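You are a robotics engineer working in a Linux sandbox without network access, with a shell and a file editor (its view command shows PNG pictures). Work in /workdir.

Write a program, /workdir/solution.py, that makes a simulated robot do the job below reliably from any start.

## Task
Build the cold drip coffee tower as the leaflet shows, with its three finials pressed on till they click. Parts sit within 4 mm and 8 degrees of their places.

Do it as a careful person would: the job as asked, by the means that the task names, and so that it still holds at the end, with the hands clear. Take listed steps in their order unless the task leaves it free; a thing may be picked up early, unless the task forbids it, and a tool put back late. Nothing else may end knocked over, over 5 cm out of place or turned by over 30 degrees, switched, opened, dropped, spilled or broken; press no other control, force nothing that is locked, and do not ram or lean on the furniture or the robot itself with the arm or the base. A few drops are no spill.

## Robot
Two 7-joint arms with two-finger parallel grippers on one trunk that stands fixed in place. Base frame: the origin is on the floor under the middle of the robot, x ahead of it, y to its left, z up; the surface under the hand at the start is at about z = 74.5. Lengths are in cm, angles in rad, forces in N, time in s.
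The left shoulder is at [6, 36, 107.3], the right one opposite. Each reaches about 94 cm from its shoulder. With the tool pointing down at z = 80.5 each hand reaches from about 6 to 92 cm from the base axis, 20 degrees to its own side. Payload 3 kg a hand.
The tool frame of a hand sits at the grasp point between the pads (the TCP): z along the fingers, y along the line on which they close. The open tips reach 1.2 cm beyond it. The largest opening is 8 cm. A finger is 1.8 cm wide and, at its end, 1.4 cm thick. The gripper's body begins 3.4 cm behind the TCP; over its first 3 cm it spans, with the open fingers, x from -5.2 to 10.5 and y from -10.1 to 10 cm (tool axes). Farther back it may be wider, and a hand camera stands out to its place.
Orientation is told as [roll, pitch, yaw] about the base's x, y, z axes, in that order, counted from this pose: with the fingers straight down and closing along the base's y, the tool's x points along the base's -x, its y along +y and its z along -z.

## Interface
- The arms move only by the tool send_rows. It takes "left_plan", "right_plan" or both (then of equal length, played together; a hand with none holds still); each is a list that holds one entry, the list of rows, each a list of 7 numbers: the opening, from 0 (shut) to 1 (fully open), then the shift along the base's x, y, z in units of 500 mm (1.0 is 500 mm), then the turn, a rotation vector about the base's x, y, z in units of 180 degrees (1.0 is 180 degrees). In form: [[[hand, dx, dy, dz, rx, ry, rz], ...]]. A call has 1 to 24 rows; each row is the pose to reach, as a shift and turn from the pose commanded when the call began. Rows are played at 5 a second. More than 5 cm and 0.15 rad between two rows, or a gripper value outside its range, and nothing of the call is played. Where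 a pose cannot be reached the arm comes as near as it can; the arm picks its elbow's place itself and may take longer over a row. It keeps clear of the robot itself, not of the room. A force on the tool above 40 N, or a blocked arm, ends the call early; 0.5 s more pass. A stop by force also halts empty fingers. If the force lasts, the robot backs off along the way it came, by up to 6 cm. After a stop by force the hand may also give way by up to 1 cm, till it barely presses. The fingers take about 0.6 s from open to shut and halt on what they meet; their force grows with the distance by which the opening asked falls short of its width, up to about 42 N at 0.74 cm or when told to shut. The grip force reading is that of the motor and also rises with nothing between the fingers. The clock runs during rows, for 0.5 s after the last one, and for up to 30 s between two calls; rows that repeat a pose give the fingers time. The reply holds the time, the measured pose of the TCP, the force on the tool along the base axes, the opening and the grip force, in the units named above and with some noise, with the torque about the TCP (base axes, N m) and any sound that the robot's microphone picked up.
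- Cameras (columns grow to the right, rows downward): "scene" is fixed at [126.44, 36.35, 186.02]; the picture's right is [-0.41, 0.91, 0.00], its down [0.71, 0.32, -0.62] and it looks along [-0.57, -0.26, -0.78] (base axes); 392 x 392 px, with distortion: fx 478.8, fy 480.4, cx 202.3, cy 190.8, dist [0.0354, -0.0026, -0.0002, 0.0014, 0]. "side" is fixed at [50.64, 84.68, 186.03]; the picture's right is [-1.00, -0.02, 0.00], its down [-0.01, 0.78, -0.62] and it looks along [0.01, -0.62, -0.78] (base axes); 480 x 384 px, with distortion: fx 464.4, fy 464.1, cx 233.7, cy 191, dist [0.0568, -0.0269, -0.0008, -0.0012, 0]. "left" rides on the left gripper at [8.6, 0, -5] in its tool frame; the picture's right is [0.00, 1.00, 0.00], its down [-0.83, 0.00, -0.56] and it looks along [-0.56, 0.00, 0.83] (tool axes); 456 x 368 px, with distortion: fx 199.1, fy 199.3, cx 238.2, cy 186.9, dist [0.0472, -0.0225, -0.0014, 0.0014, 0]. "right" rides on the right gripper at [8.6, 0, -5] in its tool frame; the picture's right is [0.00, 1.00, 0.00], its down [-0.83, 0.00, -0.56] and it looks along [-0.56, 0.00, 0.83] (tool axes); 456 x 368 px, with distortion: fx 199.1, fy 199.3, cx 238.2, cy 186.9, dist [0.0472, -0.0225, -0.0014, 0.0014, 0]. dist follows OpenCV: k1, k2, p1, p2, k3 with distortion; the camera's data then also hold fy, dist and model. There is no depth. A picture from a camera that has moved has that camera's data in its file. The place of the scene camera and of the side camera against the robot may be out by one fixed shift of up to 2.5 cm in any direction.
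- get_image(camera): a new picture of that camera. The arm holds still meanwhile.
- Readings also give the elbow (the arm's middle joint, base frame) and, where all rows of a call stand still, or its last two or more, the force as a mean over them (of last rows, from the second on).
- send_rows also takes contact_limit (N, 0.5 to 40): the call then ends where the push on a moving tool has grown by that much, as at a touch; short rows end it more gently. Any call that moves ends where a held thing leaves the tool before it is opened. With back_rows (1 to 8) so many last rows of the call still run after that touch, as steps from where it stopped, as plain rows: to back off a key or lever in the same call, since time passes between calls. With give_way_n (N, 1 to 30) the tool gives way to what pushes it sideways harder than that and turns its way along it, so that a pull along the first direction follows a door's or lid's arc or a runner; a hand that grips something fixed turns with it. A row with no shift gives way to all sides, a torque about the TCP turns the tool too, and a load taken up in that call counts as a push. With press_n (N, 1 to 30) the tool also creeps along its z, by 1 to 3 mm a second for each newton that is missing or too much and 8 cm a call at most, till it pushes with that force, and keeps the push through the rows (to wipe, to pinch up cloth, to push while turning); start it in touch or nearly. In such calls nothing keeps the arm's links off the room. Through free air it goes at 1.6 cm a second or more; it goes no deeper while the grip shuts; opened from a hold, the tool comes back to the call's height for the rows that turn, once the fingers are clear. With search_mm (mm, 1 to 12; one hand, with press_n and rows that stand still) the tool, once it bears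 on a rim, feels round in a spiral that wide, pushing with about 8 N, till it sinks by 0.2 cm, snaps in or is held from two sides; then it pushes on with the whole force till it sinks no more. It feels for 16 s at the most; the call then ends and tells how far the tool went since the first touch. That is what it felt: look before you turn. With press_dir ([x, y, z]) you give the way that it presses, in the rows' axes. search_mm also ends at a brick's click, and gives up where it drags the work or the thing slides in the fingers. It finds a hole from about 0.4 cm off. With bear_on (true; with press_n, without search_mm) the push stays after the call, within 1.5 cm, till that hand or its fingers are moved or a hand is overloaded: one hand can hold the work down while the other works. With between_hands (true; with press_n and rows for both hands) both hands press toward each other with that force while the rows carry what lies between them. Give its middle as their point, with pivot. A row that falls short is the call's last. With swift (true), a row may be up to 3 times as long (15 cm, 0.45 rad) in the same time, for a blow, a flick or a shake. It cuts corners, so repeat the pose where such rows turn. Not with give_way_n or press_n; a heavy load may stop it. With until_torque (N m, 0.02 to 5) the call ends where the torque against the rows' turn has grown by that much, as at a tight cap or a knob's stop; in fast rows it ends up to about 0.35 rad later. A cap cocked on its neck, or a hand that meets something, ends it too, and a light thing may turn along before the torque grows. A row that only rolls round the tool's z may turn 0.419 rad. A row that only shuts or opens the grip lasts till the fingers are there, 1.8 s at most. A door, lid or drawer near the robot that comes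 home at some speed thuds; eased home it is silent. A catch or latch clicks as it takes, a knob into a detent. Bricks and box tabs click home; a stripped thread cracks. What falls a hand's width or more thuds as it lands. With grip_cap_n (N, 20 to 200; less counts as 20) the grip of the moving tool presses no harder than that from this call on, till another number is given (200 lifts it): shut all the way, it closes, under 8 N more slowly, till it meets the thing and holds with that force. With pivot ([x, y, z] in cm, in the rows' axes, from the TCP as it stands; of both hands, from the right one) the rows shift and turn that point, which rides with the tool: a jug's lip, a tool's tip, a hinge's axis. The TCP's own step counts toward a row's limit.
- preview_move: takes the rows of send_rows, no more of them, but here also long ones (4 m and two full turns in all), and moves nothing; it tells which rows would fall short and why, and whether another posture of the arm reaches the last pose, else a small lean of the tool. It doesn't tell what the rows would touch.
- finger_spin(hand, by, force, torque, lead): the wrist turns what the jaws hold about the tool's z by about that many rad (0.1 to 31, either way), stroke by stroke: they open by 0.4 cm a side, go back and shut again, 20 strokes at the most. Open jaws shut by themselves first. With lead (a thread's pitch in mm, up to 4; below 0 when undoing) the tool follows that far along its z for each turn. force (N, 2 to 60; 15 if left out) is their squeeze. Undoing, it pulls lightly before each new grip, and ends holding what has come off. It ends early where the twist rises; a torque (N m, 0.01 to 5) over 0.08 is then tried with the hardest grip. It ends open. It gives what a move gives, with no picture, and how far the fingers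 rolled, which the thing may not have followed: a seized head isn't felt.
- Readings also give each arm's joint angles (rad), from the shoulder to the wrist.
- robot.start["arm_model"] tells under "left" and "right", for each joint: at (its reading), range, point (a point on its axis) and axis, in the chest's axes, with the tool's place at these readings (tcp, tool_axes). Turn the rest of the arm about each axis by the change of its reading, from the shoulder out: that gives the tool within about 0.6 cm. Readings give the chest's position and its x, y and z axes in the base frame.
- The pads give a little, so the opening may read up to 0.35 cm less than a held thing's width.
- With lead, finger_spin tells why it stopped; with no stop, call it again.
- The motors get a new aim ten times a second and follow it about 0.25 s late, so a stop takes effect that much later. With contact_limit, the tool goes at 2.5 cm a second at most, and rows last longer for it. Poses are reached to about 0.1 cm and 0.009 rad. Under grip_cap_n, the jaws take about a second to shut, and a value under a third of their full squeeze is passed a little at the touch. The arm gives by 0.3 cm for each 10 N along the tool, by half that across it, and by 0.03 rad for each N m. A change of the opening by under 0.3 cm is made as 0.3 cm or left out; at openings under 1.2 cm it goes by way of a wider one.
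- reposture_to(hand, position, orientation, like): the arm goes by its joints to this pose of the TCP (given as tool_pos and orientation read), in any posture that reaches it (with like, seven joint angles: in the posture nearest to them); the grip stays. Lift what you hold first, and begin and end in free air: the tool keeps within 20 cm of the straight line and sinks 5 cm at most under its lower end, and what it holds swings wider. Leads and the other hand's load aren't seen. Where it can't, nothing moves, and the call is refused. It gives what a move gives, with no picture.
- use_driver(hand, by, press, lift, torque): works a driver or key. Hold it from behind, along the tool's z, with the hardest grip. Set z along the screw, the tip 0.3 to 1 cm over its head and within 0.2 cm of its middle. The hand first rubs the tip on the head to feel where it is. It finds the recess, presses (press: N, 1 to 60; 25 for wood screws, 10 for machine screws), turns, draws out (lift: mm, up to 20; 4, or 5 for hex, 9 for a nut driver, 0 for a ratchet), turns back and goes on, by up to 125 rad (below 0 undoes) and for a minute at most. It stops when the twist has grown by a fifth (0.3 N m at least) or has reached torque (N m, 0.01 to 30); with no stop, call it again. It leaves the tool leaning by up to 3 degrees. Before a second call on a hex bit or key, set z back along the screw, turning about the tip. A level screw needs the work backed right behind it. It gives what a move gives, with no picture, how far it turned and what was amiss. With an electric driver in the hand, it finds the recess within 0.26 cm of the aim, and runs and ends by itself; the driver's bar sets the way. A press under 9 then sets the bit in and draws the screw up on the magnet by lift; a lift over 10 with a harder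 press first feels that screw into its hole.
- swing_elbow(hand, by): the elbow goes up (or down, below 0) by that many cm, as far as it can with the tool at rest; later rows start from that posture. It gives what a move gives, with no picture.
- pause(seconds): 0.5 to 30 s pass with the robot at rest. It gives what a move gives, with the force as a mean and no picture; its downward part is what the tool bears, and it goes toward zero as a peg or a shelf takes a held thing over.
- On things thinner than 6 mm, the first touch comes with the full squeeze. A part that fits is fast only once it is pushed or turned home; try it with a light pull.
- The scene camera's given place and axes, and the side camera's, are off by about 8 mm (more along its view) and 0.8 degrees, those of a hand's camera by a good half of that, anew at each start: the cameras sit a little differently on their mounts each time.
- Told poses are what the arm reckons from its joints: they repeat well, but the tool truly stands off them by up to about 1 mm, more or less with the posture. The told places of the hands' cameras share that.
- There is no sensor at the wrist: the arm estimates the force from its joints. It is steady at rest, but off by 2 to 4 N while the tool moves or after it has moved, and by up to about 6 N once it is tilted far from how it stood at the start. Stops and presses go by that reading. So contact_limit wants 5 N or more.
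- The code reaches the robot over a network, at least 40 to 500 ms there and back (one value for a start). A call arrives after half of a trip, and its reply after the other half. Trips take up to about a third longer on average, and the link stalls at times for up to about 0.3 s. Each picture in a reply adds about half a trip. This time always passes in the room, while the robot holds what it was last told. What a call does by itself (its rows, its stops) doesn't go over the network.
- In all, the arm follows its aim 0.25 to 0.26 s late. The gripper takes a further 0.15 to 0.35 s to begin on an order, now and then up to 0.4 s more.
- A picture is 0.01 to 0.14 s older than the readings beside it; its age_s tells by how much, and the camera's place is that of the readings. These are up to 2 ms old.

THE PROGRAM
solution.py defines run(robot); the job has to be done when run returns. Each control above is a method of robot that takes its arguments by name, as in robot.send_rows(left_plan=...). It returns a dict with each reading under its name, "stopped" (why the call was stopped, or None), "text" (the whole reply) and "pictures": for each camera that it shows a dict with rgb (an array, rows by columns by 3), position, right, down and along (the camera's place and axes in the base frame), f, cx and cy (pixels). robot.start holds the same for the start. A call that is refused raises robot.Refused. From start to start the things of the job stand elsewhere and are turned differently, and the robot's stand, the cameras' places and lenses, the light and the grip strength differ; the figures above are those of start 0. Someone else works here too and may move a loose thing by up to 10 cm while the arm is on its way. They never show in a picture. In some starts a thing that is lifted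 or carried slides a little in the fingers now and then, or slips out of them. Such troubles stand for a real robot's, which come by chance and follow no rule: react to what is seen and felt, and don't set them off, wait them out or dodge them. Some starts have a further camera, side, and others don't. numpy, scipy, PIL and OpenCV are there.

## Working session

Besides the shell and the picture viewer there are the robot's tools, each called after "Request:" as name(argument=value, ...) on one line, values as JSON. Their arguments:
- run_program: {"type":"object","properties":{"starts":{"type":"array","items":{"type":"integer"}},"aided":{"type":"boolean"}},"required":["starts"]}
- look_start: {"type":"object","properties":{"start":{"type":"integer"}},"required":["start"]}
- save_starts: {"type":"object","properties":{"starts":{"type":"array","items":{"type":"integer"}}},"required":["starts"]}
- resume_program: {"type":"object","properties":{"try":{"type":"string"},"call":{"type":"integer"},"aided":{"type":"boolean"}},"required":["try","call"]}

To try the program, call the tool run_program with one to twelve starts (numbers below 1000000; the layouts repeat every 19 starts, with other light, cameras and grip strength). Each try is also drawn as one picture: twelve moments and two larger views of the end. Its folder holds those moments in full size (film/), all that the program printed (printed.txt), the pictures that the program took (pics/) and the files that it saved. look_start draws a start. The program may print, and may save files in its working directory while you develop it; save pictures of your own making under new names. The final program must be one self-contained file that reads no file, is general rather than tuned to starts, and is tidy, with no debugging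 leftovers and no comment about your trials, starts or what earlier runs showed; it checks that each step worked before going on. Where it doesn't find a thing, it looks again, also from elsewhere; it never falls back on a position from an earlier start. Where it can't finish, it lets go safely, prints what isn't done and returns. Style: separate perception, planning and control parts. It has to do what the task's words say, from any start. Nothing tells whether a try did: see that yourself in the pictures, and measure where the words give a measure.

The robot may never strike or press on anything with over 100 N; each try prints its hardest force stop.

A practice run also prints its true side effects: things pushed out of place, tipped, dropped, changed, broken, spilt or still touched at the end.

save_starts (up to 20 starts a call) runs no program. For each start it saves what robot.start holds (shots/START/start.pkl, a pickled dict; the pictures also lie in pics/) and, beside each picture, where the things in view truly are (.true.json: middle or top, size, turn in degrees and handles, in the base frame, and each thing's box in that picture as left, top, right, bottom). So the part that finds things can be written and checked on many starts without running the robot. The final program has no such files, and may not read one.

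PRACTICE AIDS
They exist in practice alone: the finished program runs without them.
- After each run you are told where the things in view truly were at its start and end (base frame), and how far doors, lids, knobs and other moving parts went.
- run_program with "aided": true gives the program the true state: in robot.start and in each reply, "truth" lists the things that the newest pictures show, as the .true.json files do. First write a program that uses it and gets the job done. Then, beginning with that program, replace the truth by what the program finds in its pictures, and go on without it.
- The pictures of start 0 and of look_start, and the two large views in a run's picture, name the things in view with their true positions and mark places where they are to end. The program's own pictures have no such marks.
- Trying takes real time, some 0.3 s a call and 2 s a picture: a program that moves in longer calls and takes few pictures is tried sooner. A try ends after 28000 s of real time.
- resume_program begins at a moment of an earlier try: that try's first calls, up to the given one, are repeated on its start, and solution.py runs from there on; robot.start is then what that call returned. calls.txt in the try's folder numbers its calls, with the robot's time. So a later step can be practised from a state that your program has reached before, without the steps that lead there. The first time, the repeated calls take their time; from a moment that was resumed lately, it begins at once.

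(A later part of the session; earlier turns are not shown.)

Request:
run_program(starts=[148,149,150,151,152,153,154,155,156,157,158,159])

```text
start 148: the program ran to its end; ended at 1253 s after 740 calls; force stops 0; side effects: none; picture: runs/046_start148/film.png
truly, at the start (base frame, cm): drip tower base middle [52.6, 9.2, 76.3], turned -103.0 degrees; drip carafe middle [56.4, 29.7, 79.3], turned 67.0 degrees; short tower post middle [65.2, 35.0, 81.8], turned -95.0 degrees; long tower post middle [63.0, -8.0, 82.4], turned -90.0 degrees; short tower post middle [64.8, 30.5, 81.8], turned -95.0 degrees; long tower post middle [63.0, -12.5, 82.4], turned -90.0 degrees; short tower post middle [64.4, 26.0, 81.8], turned -95.0 degrees; long tower post middle [63.0, -17.0, 82.4], turned -90.0 degrees; tower deck middle [49.4, 43.5, 77.1], turned -95.0 degrees; tower deck middle [46.5, -24.2, 77.1], turned -90.0 degrees; grounds glass middle [60.9, 55.3, 77.7], turned 154.0 degrees; filter stone middle [40.0, 29.9, 79.1], turned 146.0 degrees; water flask middle [63.3, -35.4, 80.4], turned 16.0 degrees; flask lid middle [54.5, -10.5, 77.0], turned -90.0 degrees; finial middle [58.5, -3.1, 75.5], turned -10.0 degrees; finial middle [44.4, -14.1, 76.5], turned -93.0 degrees
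truly, at the end (base frame, cm): drip tower base middle [52.6, 9.2, 76.3], turned -103.0 degrees; drip carafe middle [52.5, 9.3, 80.5], turned 50.0 degrees; short tower post middle [58.6, 7.8, 83.0], turned -60.0 degrees; long tower post middle [48.4, 4.6, 94.9], turned -94.0 degrees; short tower post middle [48.3, 4.6, 83.0], turned -137.0 degrees; long tower post middle [58.6, 7.8, 94.9], turned -97.0 degrees; short tower post middle [50.8, 15.1, 83.0], turned -102.0 degrees; long tower post middle [50.8, 15.2, 94.9], turned -44.0 degrees; tower deck middle [52.6, 9.1, 87.6], turned -103.0 degrees; tower deck middle [52.6, 9.2, 100.6], turned 137.0 degrees; grounds glass middle [52.7, 9.1, 89.8], turned 95.0 degrees; filter stone middle [52.6, 9.1, 92.0], turned 152.0 degrees; water flask middle [52.6, 9.2, 102.9], turned 18.0 degrees; flask lid middle [52.6, 9.2, 109.5], turned -86.0 degrees; finial middle [58.6, 7.8, 102.1], turned 19.0 degrees; finial middle [50.8, 15.2, 102.1], turned -93.0 degrees
The tower is built.

start 149: the program ran to its end; ended at 1042 s after 718 calls; force stops 0; side effects: none; picture: runs/046_start149/film.png
truly, at the start (base frame, cm): drip tower base middle [57.2, 10.9, 76.3], turned -155.0 degrees; drip carafe middle [63.0, 30.7, 79.3], turned -135.0 degrees; short tower post middle [70.4, 37.7, 81.8], turned -88.0 degrees; long tower post middle [72.7, -8.5, 82.4], turned -91.0 degrees; short tower post middle [70.6, 33.2, 81.8], turned -88.0 degrees; long tower post middle [72.6, -13.0, 82.4], turned -91.0 degrees; short tower post middle [70.7, 28.7, 81.8], turned -88.0 degrees; long tower post middle [72.6, -17.5, 82.4], turned -91.0 degrees; tower deck middle [53.7, 44.3, 77.1], turned -88.0 degrees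; tower deck middle [55.9, -24.4, 77.1], turned -91.0 degrees; grounds glass middle [77.1, 47.1, 77.8], turned -18.0 degrees; filter stone middle [46.9, 28.8, 79.1], turned 117.0 degrees; water flask middle [69.5, -34.5, 80.4], turned -115.0 degrees; flask lid middle [65.6, -11.0, 77.0], turned -173.0 degrees; finial middle [56.7, -8.2, 76.5], turned -91.0 degrees; finial middle [55.0, -12.3, 76.5], turned 84.0 degrees
truly, at the end (base frame, cm): drip tower base middle [57.2, 10.9, 76.3], turned -155.0 degrees; drip carafe middle [57.2, 11.0, 80.5], turned -175.0 degrees; short tower post middle [51.0, 11.5, 83.0], turned -71.0 degrees; long tower post middle [59.9, 5.3, 94.9], turned -89.0 degrees; short tower post middle [60.7, 16.0, 83.0], turned -102.0 degrees; long tower post middle [51.0, 11.5, 94.9], turned -90.0 degrees; short tower post middle [59.9, 5.4, 83.0], turned -85.0 degrees; long tower post middle [60.7, 16.1, 94.9], turned -91.0 degrees; tower deck middle [57.2, 11.0, 100.6], turned -155.0 degrees; tower deck middle [57.2, 11.0, 87.6], turned 85.0 degrees; grounds glass middle [57.3, 10.9, 89.8], turned 29.0 degrees; filter stone middle [57.3, 10.9, 92.0], turned 110.0 degrees; water flask middle [57.2, 11.1, 102.9], turned -117.0 degrees; flask lid middle [57.2, 11.1, 109.5], turned -175.0 degrees; finial middle [59.9, 5.3, 102.1], turned -91.0 degrees; finial middle [60.7, 16.1, 102.1], turned 84.0 degrees
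The tower is built.

start 150: the program ran to its end; ended at 1111 s after 775 calls; force stops 0; side effects: none; picture: runs/046_start150/film.png
truly, at the start (base frame, cm): drip tower base middle [57.5, 4.5, 76.3], turned -126.0 degrees; drip carafe middle [63.7, 23.3, 79.3], turned -58.0 degrees; short tower post middle [73.6, 32.6, 81.8], turned -90.0 degrees; long tower post middle [73.0, -13.0, 82.4], turned -90.0 degrees; short tower post middle [73.6, 28.1, 81.8], turned -90.0 degrees; long tower post middle [73.0, -17.5, 82.4], turned -90.0 degrees; short tower post middle [73.5, 23.6, 81.8], turned -90.0 degrees; long tower post middle [73.0, -22.0, 82.4], turned -90.0 degrees; tower deck middle [57.1, 39.9, 77.1], turned -90.0 degrees; tower deck middle [56.5, -29.2, 77.1], turned -90.0 degrees; grounds glass middle [82.2, 49.2, 77.3], turned 119.0 degrees; filter stone middle [51.8, 24.4, 79.1], turned 92.0 degrees; water flask middle [76.7, -36.9, 80.4], turned 159.0 degrees; flask lid middle [64.5, -15.5, 77.0], turned -90.0 degrees; finial middle [58.2, -18.1, 76.5], turned -40.0 degrees; finial middle [52.9, -10.9, 76.5], turned 119.0 degrees
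truly, at the end (base frame, cm): drip tower base middle [57.5, 4.5, 76.3], turned -126.0 degrees; drip carafe middle [57.5, 4.6, 80.5], turned -58.0 degrees; short tower post middle [51.8, 2.0, 83.0], turned -47.0 degrees; long tower post middle [62.6, 0.9, 94.9], turned -94.0 degrees; short tower post middle [62.6, 0.9, 83.0], turned -44.0 degrees; long tower post middle [51.8, 2.0, 94.9], turned -68.0 degrees; short tower post middle [58.1, 10.6, 83.0], turned -102.0 degrees; long tower post middle [58.1, 10.6, 94.9], turned -72.0 degrees; tower deck middle [57.5, 4.5, 100.6], turned -126.0 degrees; tower deck middle [57.5, 4.5, 87.6], turned -126.0 degrees; grounds glass middle [57.6, 4.5, 89.8], turned 121.0 degrees; filter stone middle [57.7, 4.5, 92.0], turned 92.0 degrees; water flask middle [57.5, 4.6, 102.9], turned 156.0 degrees; flask lid middle [57.5, 4.7, 109.5], turned -91.0 degrees; finial middle [51.8, 2.0, 102.1], turned -40.0 degrees; finial middle [62.6, 0.9, 102.1], turned 119.0 degrees
Trying again: the grounds glass slipped out of the left hand
The tower is built.

start 151: the program ran to its end; ended at 1194 s after 760 calls; force stops 0; side effects: none; picture: runs/046_start151/film.png
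truly, at the start (base frame, cm): drip tower base middle [49.8, 16.0, 76.3], turned -97.0 degrees; drip carafe middle [50.8, 31.5, 79.3], turned -75.0 degrees; short tower post middle [60.5, 42.2, 81.8], turned -93.0 degrees; long tower post middle [65.6, -4.6, 82.4], turned -96.0 degrees; short tower post middle [60.3, 37.7, 81.8], turned -93.0 degrees; long tower post middle [65.1, -9.1, 82.4], turned -96.0 degrees; short tower post middle [60.1, 33.2, 81.8], turned -93.0 degrees; long tower post middle [64.7, -13.6, 82.4], turned -96.0 degrees; tower deck middle [44.3, 50.1, 77.1], turned -93.0 degrees; tower deck middle [47.5, -19.0, 77.1], turned -96.0 degrees; grounds glass middle [63.5, 48.3, 79.9], turned -83.0 degrees; filter stone middle [42.3, 29.5, 78.6], turned 94.0 degrees; water flask middle [75.7, -28.6, 77.5], turned -114.0 degrees; flask lid middle [56.9, -6.2, 77.0], turned -96.0 degrees; finial middle [45.8, 5.0, 75.5], turned -179.0 degrees; finial middle [44.5, -4.9, 76.5], turned 98.0 degrees
truly, at the end (base frame, cm): drip tower base middle [49.8, 16.0, 76.3], turned -97.0 degrees; drip carafe middle [49.8, 16.0, 80.5], turned -73.0 degrees; short tower post middle [55.9, 15.3, 83.0], turned -149.0 degrees; long tower post middle [46.1, 11.1, 94.9], turned -89.0 degrees; short tower post middle [46.1, 11.1, 83.0], turned -134.0 degrees; long tower post middle [47.3, 21.8, 94.9], turned -88.0 degrees; short tower post middle [47.3, 21.7, 83.0], turned -86.0 degrees; long tower post middle [55.9, 15.3, 94.9], turned -109.0 degrees; tower deck middle [49.7, 16.1, 87.6], turned -97.0 degrees; tower deck middle [49.8, 16.1, 100.6], turned -97.0 degrees; grounds glass middle [49.8, 16.1, 89.8], turned -85.0 degrees; filter stone middle [49.8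, 16.2, 92.0], turned 92.0 degrees; water flask middle [49.9, 16.1, 102.9], turned -90.0 degrees; flask lid middle [50.0, 16.1, 109.5], turned -101.0 degrees; finial middle [55.9, 15.3, 102.1], turned 74.0 degrees; finial middle [47.3, 21.8, 102.1], turned 97.0 degrees
The tower is built.

start 152: the program ran to its end; ended at 1027 s after 711 calls; force stops 0; side effects: none; picture: runs/046_start152/film.png
truly, at the start (base frame, cm): drip tower base middle [44.1, 3.4, 76.3], turned 85.0 degrees; drip carafe middle [51.9, 23.2, 79.3], turned -86.0 degrees; short tower post middle [62.9, 30.4, 81.8], turned -86.0 degrees; long tower post middle [63.0, -14.3, 82.4], turned -96.0 degrees; short tower post middle [63.2, 25.9, 81.8], turned -86.0 degrees; long tower post middle [62.5, -18.8, 82.4], turned -96.0 degrees; short tower post middle [63.5, 21.4, 81.8], turned -86.0 degrees; long tower post middle [62.0, -23.2, 82.4], turned -96.0 degrees; tower deck middle [46.0, 36.5, 77.1], turned -86.0 degrees; tower deck middle [44.8, -28.6, 77.1], turned -96.0 degrees; grounds glass middle [74.6, 38.3, 77.3], turned 104.0 degrees; filter stone middle [36.3, 23.6, 78.6], turned 28.0 degrees; water flask middle [65.1, -33.0, 80.4], turned 3.0 degrees; flask lid middle [54.3, -15.8, 77.0], turned -96.0 degrees; finial middle [46.0, -10.5, 76.5], turned -60.0 degrees; finial middle [41.7, -16.2, 76.5], turned -90.0 degrees
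truly, at the end (base frame, cm): drip tower base middle [44.1, 3.4, 76.3], turned 85.0 degrees; drip carafe middle [44.1, 3.4, 80.5], turned -124.0 degrees; short tower post middle [46.7, -2.2, 83.0], turned -101.0 degrees; long tower post middle [46.7, -2.2, 94.9], turned -95.0 degrees; short tower post middle [37.9, 3.9, 83.0], turned -27.0 degrees; long tower post middle [37.9, 3.9, 94.9], turned -89.0 degrees; short tower post middle [47.7, 8.5, 83.0], turned -119.0 degrees; long tower post middle [47.7, 8.5, 94.9], turned -101.0 degrees; tower deck middle [44.1, 3.4, 100.6], turned -155.0 degrees; tower deck middle [44.1, 3.4, 87.6], turned 85.0 degrees; grounds glass middle [44.2, 3.4, 89.8], turned 162.0 degrees; filter stone middle [44.2, 3.5, 92.0], turned 27.0 degrees; water flask middle [44.1, 3.4, 102.9], turned 4.0 degrees; flask lid middle [44.1, 3.5, 109.5], turned -92.0 degrees; finial middle [37.9, 3.9, 102.1], turned -60.0 degrees; finial middle [47.7, 8.5, 102.1], turned -91.0 degrees
The tower is built.

start 153: the program ran to its end; ended at 649 s after 384 calls; force stops 0; side effects: none; picture: runs/046_start153/film.png
truly, at the start (base frame, cm): drip tower base middle [54.8, 3.6, 76.3], turned -102.0 degrees; drip carafe middle [61.8, 18.6, 79.0], turned 179.0 degrees; short tower post middle [69.5, 31.6, 81.8], turned -89.0 degrees; long tower post middle [67.2, -12.4, 82.4], turned -85.0 degrees; short tower post middle [69.6, 27.1, 81.8], turned -89.0 degrees; long tower post middle [67.6, -16.9, 82.4], turned -85.0 degrees; short tower post middle [69.6, 22.6, 81.8], turned -89.0 degrees; long tower post middle [68.1, -21.4, 82.4], turned -85.0 degrees; tower deck middle [53.0, 38.6, 77.1], turned -89.0 degrees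; tower deck middle [52.3, -30.1, 77.1], turned -85.0 degrees; grounds glass middle [69.5, 56.1, 77.3], turned -173.0 degrees; filter stone middle [46.8, 18.2, 78.7], turned -141.0 degrees; water flask middle [73.7, -34.6, 80.4], turned 88.0 degrees; flask lid middle [59.0, -15.7, 77.0], turned -85.0 degrees; finial middle [46.3, -12.1, 76.5], turned 38.0 degrees; finial middle [44.6, -19.5, 76.5], turned -107.0 degrees
truly, at the end (base frame, cm): drip tower base middle [54.8, 3.6, 76.3], turned -102.0 degrees; drip carafe middle [61.8, 18.6, 79.0], turned 179.0 degrees; short tower post middle [69.5, 31.6, 81.8], turned -89.0 degrees; long tower post middle [67.2, -12.4, 82.4], turned -85.0 degrees; short tower post middle [69.6, 27.1, 81.8], turned -89.0 degrees; long tower post middle [67.6, -16.9, 82.4], turned -85.0 degrees; short tower post middle [69.6, 22.6, 81.8], turned -89.0 degrees; long tower post middle [68.1, -21.4, 82.4], turned -85.0 degrees; tower deck middle [53.0, 38.6, 77.1], turned -89.0 degrees; tower deck middle [52.3, -30.1, 77.1], turned -85.0 degrees; grounds glass middle [69.5, 56.1, 77.3], turned -173.0 degrees; filter stone middle [46.8, 18.2, 78.7], turned -141.0 degrees; water flask middle [73.7, -34.6, 80.4], turned 88.0 degrees; flask lid middle [59.0, -15.7, 77.0], turned -85.0 degrees; finial middle [46.3, -12.1, 76.5], turned 38.0 degrees; finial middle [44.6, -19.5, 76.5], turned -107.0 degrees
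Giving up: no carafe is to be found
Not done: carafe, short post, deck, grounds glass, filter stone, long post, deck, finial, flask, lid.

start 154: the program ran to its end; ended at 1148 s after 723 calls; force stops 0; side effects: none; picture: runs/046_start154/film.png
truly, at the start (base frame, cm): drip tower base middle [58.6, 0.5, 76.3], turned 79.0 degrees; drip carafe middle [64.7, 18.5, 79.3], turned 161.0 degrees; short tower post middle [74.2, 27.6, 81.8], turned -91.0 degrees; long tower post middle [73.0, -18.0, 82.4], turned -90.0 degrees; short tower post middle [74.1, 23.1, 81.8], turned -91.0 degrees; long tower post middle [73.0, -22.5, 82.4], turned -90.0 degrees; short tower post middle [74.0, 18.6, 81.8], turned -91.0 degrees; long tower post middle [73.0, -27.0, 82.4], turned -90.0 degrees; tower deck middle [57.9, 35.1, 77.1], turned -91.0 degrees; tower deck middle [56.5, -34.2, 77.1], turned -90.0 degrees; grounds glass middle [82.7, 31.0, 77.3], turned -130.0 degrees; filter stone middle [49.3, 23.0, 79.1], turned -15.0 degrees; water flask middle [75.6, -43.4, 80.4], turned 113.0 degrees; flask lid middle [66.3, -19.9, 77.0], turned -153.0 degrees; finial middle [58.1, -22.4, 76.5], turned -4.0 degrees; finial middle [59.8, -14.3, 75.5], turned -92.0 degrees
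truly, at the end (base frame, cm): drip tower base middle [58.6, 0.5, 76.3], turned 79.0 degrees; drip carafe middle [58.7, 0.6, 80.5], turned 157.0 degrees; short tower post middle [60.5, -5.3, 83.0], turned -98.0 degrees; long tower post middle [60.5, -5.4, 94.9], turned -81.0 degrees; short tower post middle [52.6, 1.8, 83.1], turned -50.0 degrees; long tower post middle [52.6, 1.7, 95.0], turned -88.0 degrees; short tower post middle [62.7, 5.2, 83.0], turned -139.0 degrees; long tower post middle [62.7, 5.2, 95.0], turned -93.0 degrees; tower deck middle [58.6, 0.5, 100.6], turned -162.0 degrees; tower deck middle [58.6, 0.6, 87.6], turned -42.0 degrees; grounds glass middle [58.6, 0.5, 89.8], turned -107.0 degrees; filter stone middle [58.6, 0.6, 92.0], turned -14.0 degrees; water flask middle [58.6, 0.6, 102.9], turned 115.0 degrees; flask lid middle [58.6, 0.7, 109.5], turned -154.0 degrees; finial middle [52.6, 1.7, 102.1], turned -7.0 degrees; finial middle [60.5, -5.4, 102.1], turned -93.0 degrees
The tower is built.

start 155: the program ran to its end; ended at 1295 s after 843 calls; force stops 0; side effects: none; picture: runs/046_start155/film.png
truly, at the start (base frame, cm): drip tower base middle [58.9, -1.2, 76.3], turned -77.0 degrees; drip carafe middle [60.8, 13.9, 79.0], turned 69.0 degrees; short tower post middle [68.0, 27.0, 81.8], turned -90.0 degrees; long tower post middle [68.1, -17.7, 82.4], turned -89.0 degrees; short tower post middle [68.0, 22.5, 81.8], turned -90.0 degrees; long tower post middle [68.3, -22.2, 82.4], turned -89.0 degrees; short tower post middle [68.0, 18.0, 81.8], turned -90.0 degrees; long tower post middle [68.4, -26.7, 82.4], turned -89.0 degrees; tower deck middle [51.5, 34.2, 77.1], turned -90.0 degrees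; tower deck middle [52.1, -34.4, 77.1], turned -89.0 degrees; grounds glass middle [75.2, 41.9, 77.7], turned 98.0 degrees; filter stone middle [47.2, 22.9, 79.1], turned -178.0 degrees; water flask middle [82.3, -38.0, 77.5], turned 92.0 degrees; flask lid middle [59.7, -20.5, 77.0], turned -89.0 degrees; finial middle [52.9, -13.5, 75.5], turned -168.0 degrees; finial middle [48.1, -23.3, 76.5], turned -116.0 degrees
truly, at the end (base frame, cm): drip tower base middle [58.9, -1.2, 76.3], turned -77.0 degrees; drip carafe middle [59.0, -1.2, 80.5], turned 52.0 degrees; short tower post middle [57.1, -7.1, 83.0], turned -140.0 degrees; long tower post middle [57.1, -7.1, 94.9], turned -89.0 degrees; short tower post middle [64.9, 0.2, 83.0], turned 31.0 degrees; long tower post middle [64.9, 0.2, 94.9], turned -89.0 degrees; short tower post middle [54.7, 3.3, 83.0], turned -91.0 degrees; long tower post middle [54.8, 3.3, 94.9], turned -102.0 degrees; tower deck middle [58.9, -1.2, 100.6], turned -77.0 degrees; tower deck middle [58.9, -1.2, 87.6], turned -77.0 degrees; grounds glass middle [59.0, -1.2, 89.8], turned 91.0 degrees; filter stone middle [58.9, -1.1, 92.0], turned 178.0 degrees; water flask middle [58.8, -1.3, 102.9], turned 51.0 degrees; flask lid middle [58.8, -1.3, 109.5], turned -81.0 degrees; finial middle [57.1, -7.1, 102.1], turned -96.0 degrees; finial middle [54.8, 3.3, 102.1], turned -117.0 degrees
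Trying again: the short post slipped out of the left hand
Trying again: the filter stone has shifted
Trying again: the long post slipped out of the right hand
The tower is built.

start 156: the program ran to its end; ended at 991 s after 682 calls; force stops 0; side effects: none; picture: runs/046_start156/film.png
truly, at the start (base frame, cm): drip tower base middle [57.9, 5.7, 76.3], turned 63.0 degrees; drip carafe middle [62.7, 25.9, 79.3], turned -112.0 degrees; short tower post middle [71.2, 32.4, 81.8], turned -89.0 degrees; long tower post middle [72.1, -13.3, 82.4], turned -89.0 degrees; short tower post middle [71.3, 27.9, 81.8], turned -89.0 degrees; long tower post middle [72.2, -17.8, 82.4], turned -89.0 degrees; short tower post middle [71.4, 23.4, 81.8], turned -89.0 degrees; long tower post middle [72.3, -22.3, 82.4], turned -89.0 degrees; tower deck middle [54.6, 39.2, 77.1], turned -89.0 degrees; tower deck middle [56.0, -29.9, 77.1], turned -89.0 degrees; grounds glass middle [69.5, 43.3, 80.1], turned -89.0 degrees; filter stone middle [50.9, 25.4, 79.1], turned -89.0 degrees; water flask middle [77.5, -29.6, 80.4], turned 100.0 degrees; flask lid middle [64.0, -12.2, 77.0], turned -132.0 degrees; finial middle [57.9, -19.1, 76.5], turned 99.0 degrees; finial middle [56.4, -15.3, 76.5], turned -3.0 degrees
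truly, at the end (base frame, cm): drip tower base middle [53.1, 7.7, 76.3], turned 65.0 degrees; drip carafe middle [53.1, 7.7, 80.5], turned -141.0 degrees; short tower post middle [58.2, 11.3, 83.0], turned -161.0 degrees; long tower post middle [53.7, 1.5, 95.0], turned -92.0 degrees; short tower post middle [47.5, 10.4, 83.0], turned -51.0 degrees; long tower post middle [47.5, 10.4, 94.9], turned -87.0 degrees; short tower post middle [53.6, 1.6, 83.1], turned -88.0 degrees; long tower post middle [58.2, 11.3, 95.0], turned -104.0 degrees; tower deck middle [53.2, 7.7, 87.6], turned -55.0 degrees; tower deck middle [53.2, 7.8, 100.6], turned -55.0 degrees; grounds glass middle [53.3, 7.8, 89.8], turned -85.0 degrees; filter stone middle [53.3, 7.8, 92.0], turned -88.0 degrees; water flask middle [53.1, 7.8, 102.9], turned 100.0 degrees; flask lid middle [53.2, 7.8, 109.5], turned -132.0 degrees; finial middle [58.2, 11.3, 102.1], turned 99.0 degrees; finial middle [47.5, 10.4, 102.1], turned -4.0 degrees
The tower is built.

start 157: the program ran to its end; ended at 1311 s after 759 calls; force stops 0; side effects: none; picture: runs/046_start157/film.png
truly, at the start (base frame, cm): drip tower base middle [50.7, 9.9, 76.3], turned 75.0 degrees; drip carafe middle [48.9, 30.9, 79.3], turned -90.0 degrees; short tower post middle [63.0, 37.0, 81.8], turned -92.0 degrees; long tower post middle [64.1, -8.8, 82.4], turned -93.0 degrees; short tower post middle [63.0, 32.5, 81.8], turned -90.0 degrees; long tower post middle [63.8, -13.3, 82.4], turned -93.0 degrees; short tower post middle [63.0, 28.0, 81.8], turned -90.0 degrees; long tower post middle [63.6, -17.8, 82.4], turned -93.0 degrees; tower deck middle [46.5, 44.2, 77.1], turned -90.0 degrees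; tower deck middle [46.7, -24.1, 77.1], turned -93.0 degrees; grounds glass middle [77.1, 43.9, 77.3], turned 34.0 degrees; filter stone middle [67.5, 54.2, 78.6], turned 61.0 degrees; water flask middle [59.1, -34.7, 80.4], turned -167.0 degrees; flask lid middle [55.5, -10.8, 77.0], turned -93.0 degrees; finial middle [42.8, -7.7, 76.5], turned 127.0 degrees; finial middle [57.0, -3.6, 75.5], turned 164.0 degrees
truly, at the end (base frame, cm): drip tower base middle [50.7, 9.9, 76.3], turned 75.0 degrees; drip carafe middle [50.7, 9.9, 80.5], turned -113.0 degrees; short tower post middle [44.7, 11.5, 83.0], turned -87.0 degrees; long tower post middle [52.3, 4.0, 94.9], turned -96.0 degrees; short tower post middle [55.1, 14.3, 83.0], turned -106.0 degrees; long tower post middle [44.7, 11.5, 94.9], turned -94.0 degrees; short tower post middle [52.3, 3.9, 83.0], turned -98.0 degrees; long tower post middle [55.1, 14.3, 94.9], turned -95.0 degrees; tower deck middle [50.7, 9.9, 100.6], turned -165.0 degrees; tower deck middle [50.8, 9.8, 87.6], turned 75.0 degrees; grounds glass middle [50.8, 9.8, 89.8], turned -61.0 degrees; filter stone middle [50.7, 9.8, 92.0], turned 50.0 degrees; water flask middle [50.6, 10.0, 102.9], turned -169.0 degrees; flask lid middle [50.6, 10.0, 109.5], turned -96.0 degrees; finial middle [44.7, 11.5, 102.1], turned 127.0 degrees; finial middle [55.1, 14.3, 102.1], turned -41.0 degrees
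The tower is built.

start 158: the program ran to its end; ended at 1060 s after 726 calls; force stops 0; side effects: none; picture: runs/046_start158/film.png
truly, at the start (base frame, cm): drip tower base middle [56.6, 11.7, 76.3], turned 27.0 degrees; drip carafe middle [57.7, 30.4, 79.3], turned 34.0 degrees; short tower post middle [65.8, 36.8, 81.8], turned -92.0 degrees; long tower post middle [68.0, -8.0, 82.4], turned -90.0 degrees; short tower post middle [65.7, 32.3, 81.8], turned -92.0 degrees; long tower post middle [68.0, -12.5, 82.4], turned -90.0 degrees; short tower post middle [65.5, 27.8, 81.8], turned -92.0 degrees; long tower post middle [68.0, -17.0, 82.4], turned -90.0 degrees; tower deck middle [49.6, 44.6, 77.1], turned -92.0 degrees; tower deck middle [51.5, -24.2, 77.1], turned -90.0 degrees; grounds glass middle [69.7, 59.9, 77.3], turned -17.0 degrees; filter stone middle [48.3, 30.3, 79.1], turned 159.0 degrees; water flask middle [81.6, -20.3, 77.5], turned 99.0 degrees; flask lid middle [59.5, -10.5, 77.0], turned -90.0 degrees; finial middle [52.0, -8.0, 76.5], turned -90.0 degrees; finial middle [52.9, -12.5, 76.5], turned -114.0 degrees
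truly, at the end (base frame, cm): drip tower base middle [56.6, 11.7, 76.3], turned 27.0 degrees; drip carafe middle [56.7, 11.6, 80.5], turned 2.0 degrees; short tower post middle [62.9, 11.3, 83.0], turned -51.0 degrees; long tower post middle [53.3, 6.5, 94.9], turned -85.0 degrees; short tower post middle [53.3, 6.4, 83.0], turned -127.0 degrees; long tower post middle [62.9, 11.3, 95.0], turned -98.0 degrees; short tower post middle [53.8, 17.2, 83.0], turned -98.0 degrees; long tower post middle [53.8, 17.2, 94.9], turned -118.0 degrees; tower deck middle [56.7, 11.6, 87.6], turned -93.0 degrees; tower deck middle [56.7, 11.6, 100.6], turned -93.0 degrees; grounds glass middle [56.7, 11.5, 89.8], turned 42.0 degrees; filter stone middle [56.7, 11.5, 92.0], turned 161.0 degrees; water flask middle [56.7, 11.6, 102.9], turned 120.0 degrees; flask lid middle [56.7, 11.6, 109.5], turned -90.0 degrees; finial middle [53.8, 17.2, 102.1], turned -89.0 degrees; finial middle [62.9, 11.3, 102.1], turned -114.0 degrees
The tower is built.

start 159: the program ran to its end; ended at 1331 s after 733 calls; force stops 0; side effects: none; picture: runs/046_start159/film.png
truly, at the start (base frame, cm): drip tower base middle [46.5, 10.6, 76.3], turned -98.0 degrees; drip carafe middle [42.3, 27.3, 79.3], turned 42.0 degrees; short tower post middle [56.5, 35.7, 81.8], turned -99.0 degrees; long tower post middle [58.0, -8.0, 82.4], turned -90.0 degrees; short tower post middle [55.8, 31.3, 81.8], turned -99.0 degrees; long tower post middle [58.0, -12.5, 82.4], turned -90.0 degrees; short tower post middle [55.1, 26.9, 81.8], turned -99.0 degrees; long tower post middle [58.0, -17.0, 82.4], turned -90.0 degrees; tower deck middle [41.4, 45.5, 77.1], turned -99.0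 degrees; tower deck middle [41.5, -24.2, 77.1], turned -90.0 degrees; grounds glass middle [56.8, 59.2, 77.3], turned -12.0 degrees; filter stone middle [35.2, 32.7, 79.1], turned -99.0 degrees; water flask middle [63.0, -32.2, 80.4], turned 72.0 degrees; flask lid middle [50.3, -7.4, 77.0], turned -116.0 degrees; finial middle [43.5, -10.1, 76.5], turned 145.0 degrees; finial middle [36.1, -13.6, 76.5], turned 130.0 degrees
truly, at the end (base frame, cm): drip tower base middle [46.5, 10.6, 76.3], turned -98.0 degrees; drip carafe middle [46.5, 10.6, 80.5], turned 35.0 degrees; short tower post middle [52.6, 9.8, 83.0], turned -72.0 degrees; long tower post middle [52.6, 9.8, 94.9], turned -94.0 degrees; short tower post middle [44.1, 16.4, 83.0], turned -93.0 degrees; long tower post middle [42.8, 5.7, 94.9], turned -102.0 degrees; short tower post middle [42.7, 5.7, 83.0], turned -123.0 degrees; long tower post middle [44.1, 16.4, 94.9], turned -40.0 degrees; tower deck middle [46.5, 10.7, 100.6], turned -98.0 degrees; tower deck middle [46.5, 10.7, 87.6], turned -98.0 degrees; grounds glass middle [46.5, 10.7, 89.8], turned -25.0 degrees; filter stone middle [46.5, 10.7, 92.0], turned -102.0 degrees; water flask middle [46.5, 10.7, 102.9], turned 69.0 degrees; flask lid middle [46.5, 10.7, 109.5], turned -112.0 degrees; finial middle [42.8, 5.7, 102.1], turned 146.0 degrees; finial middle [44.1, 16.4, 102.1], turned 132.0 degrees
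The tower is built.
```

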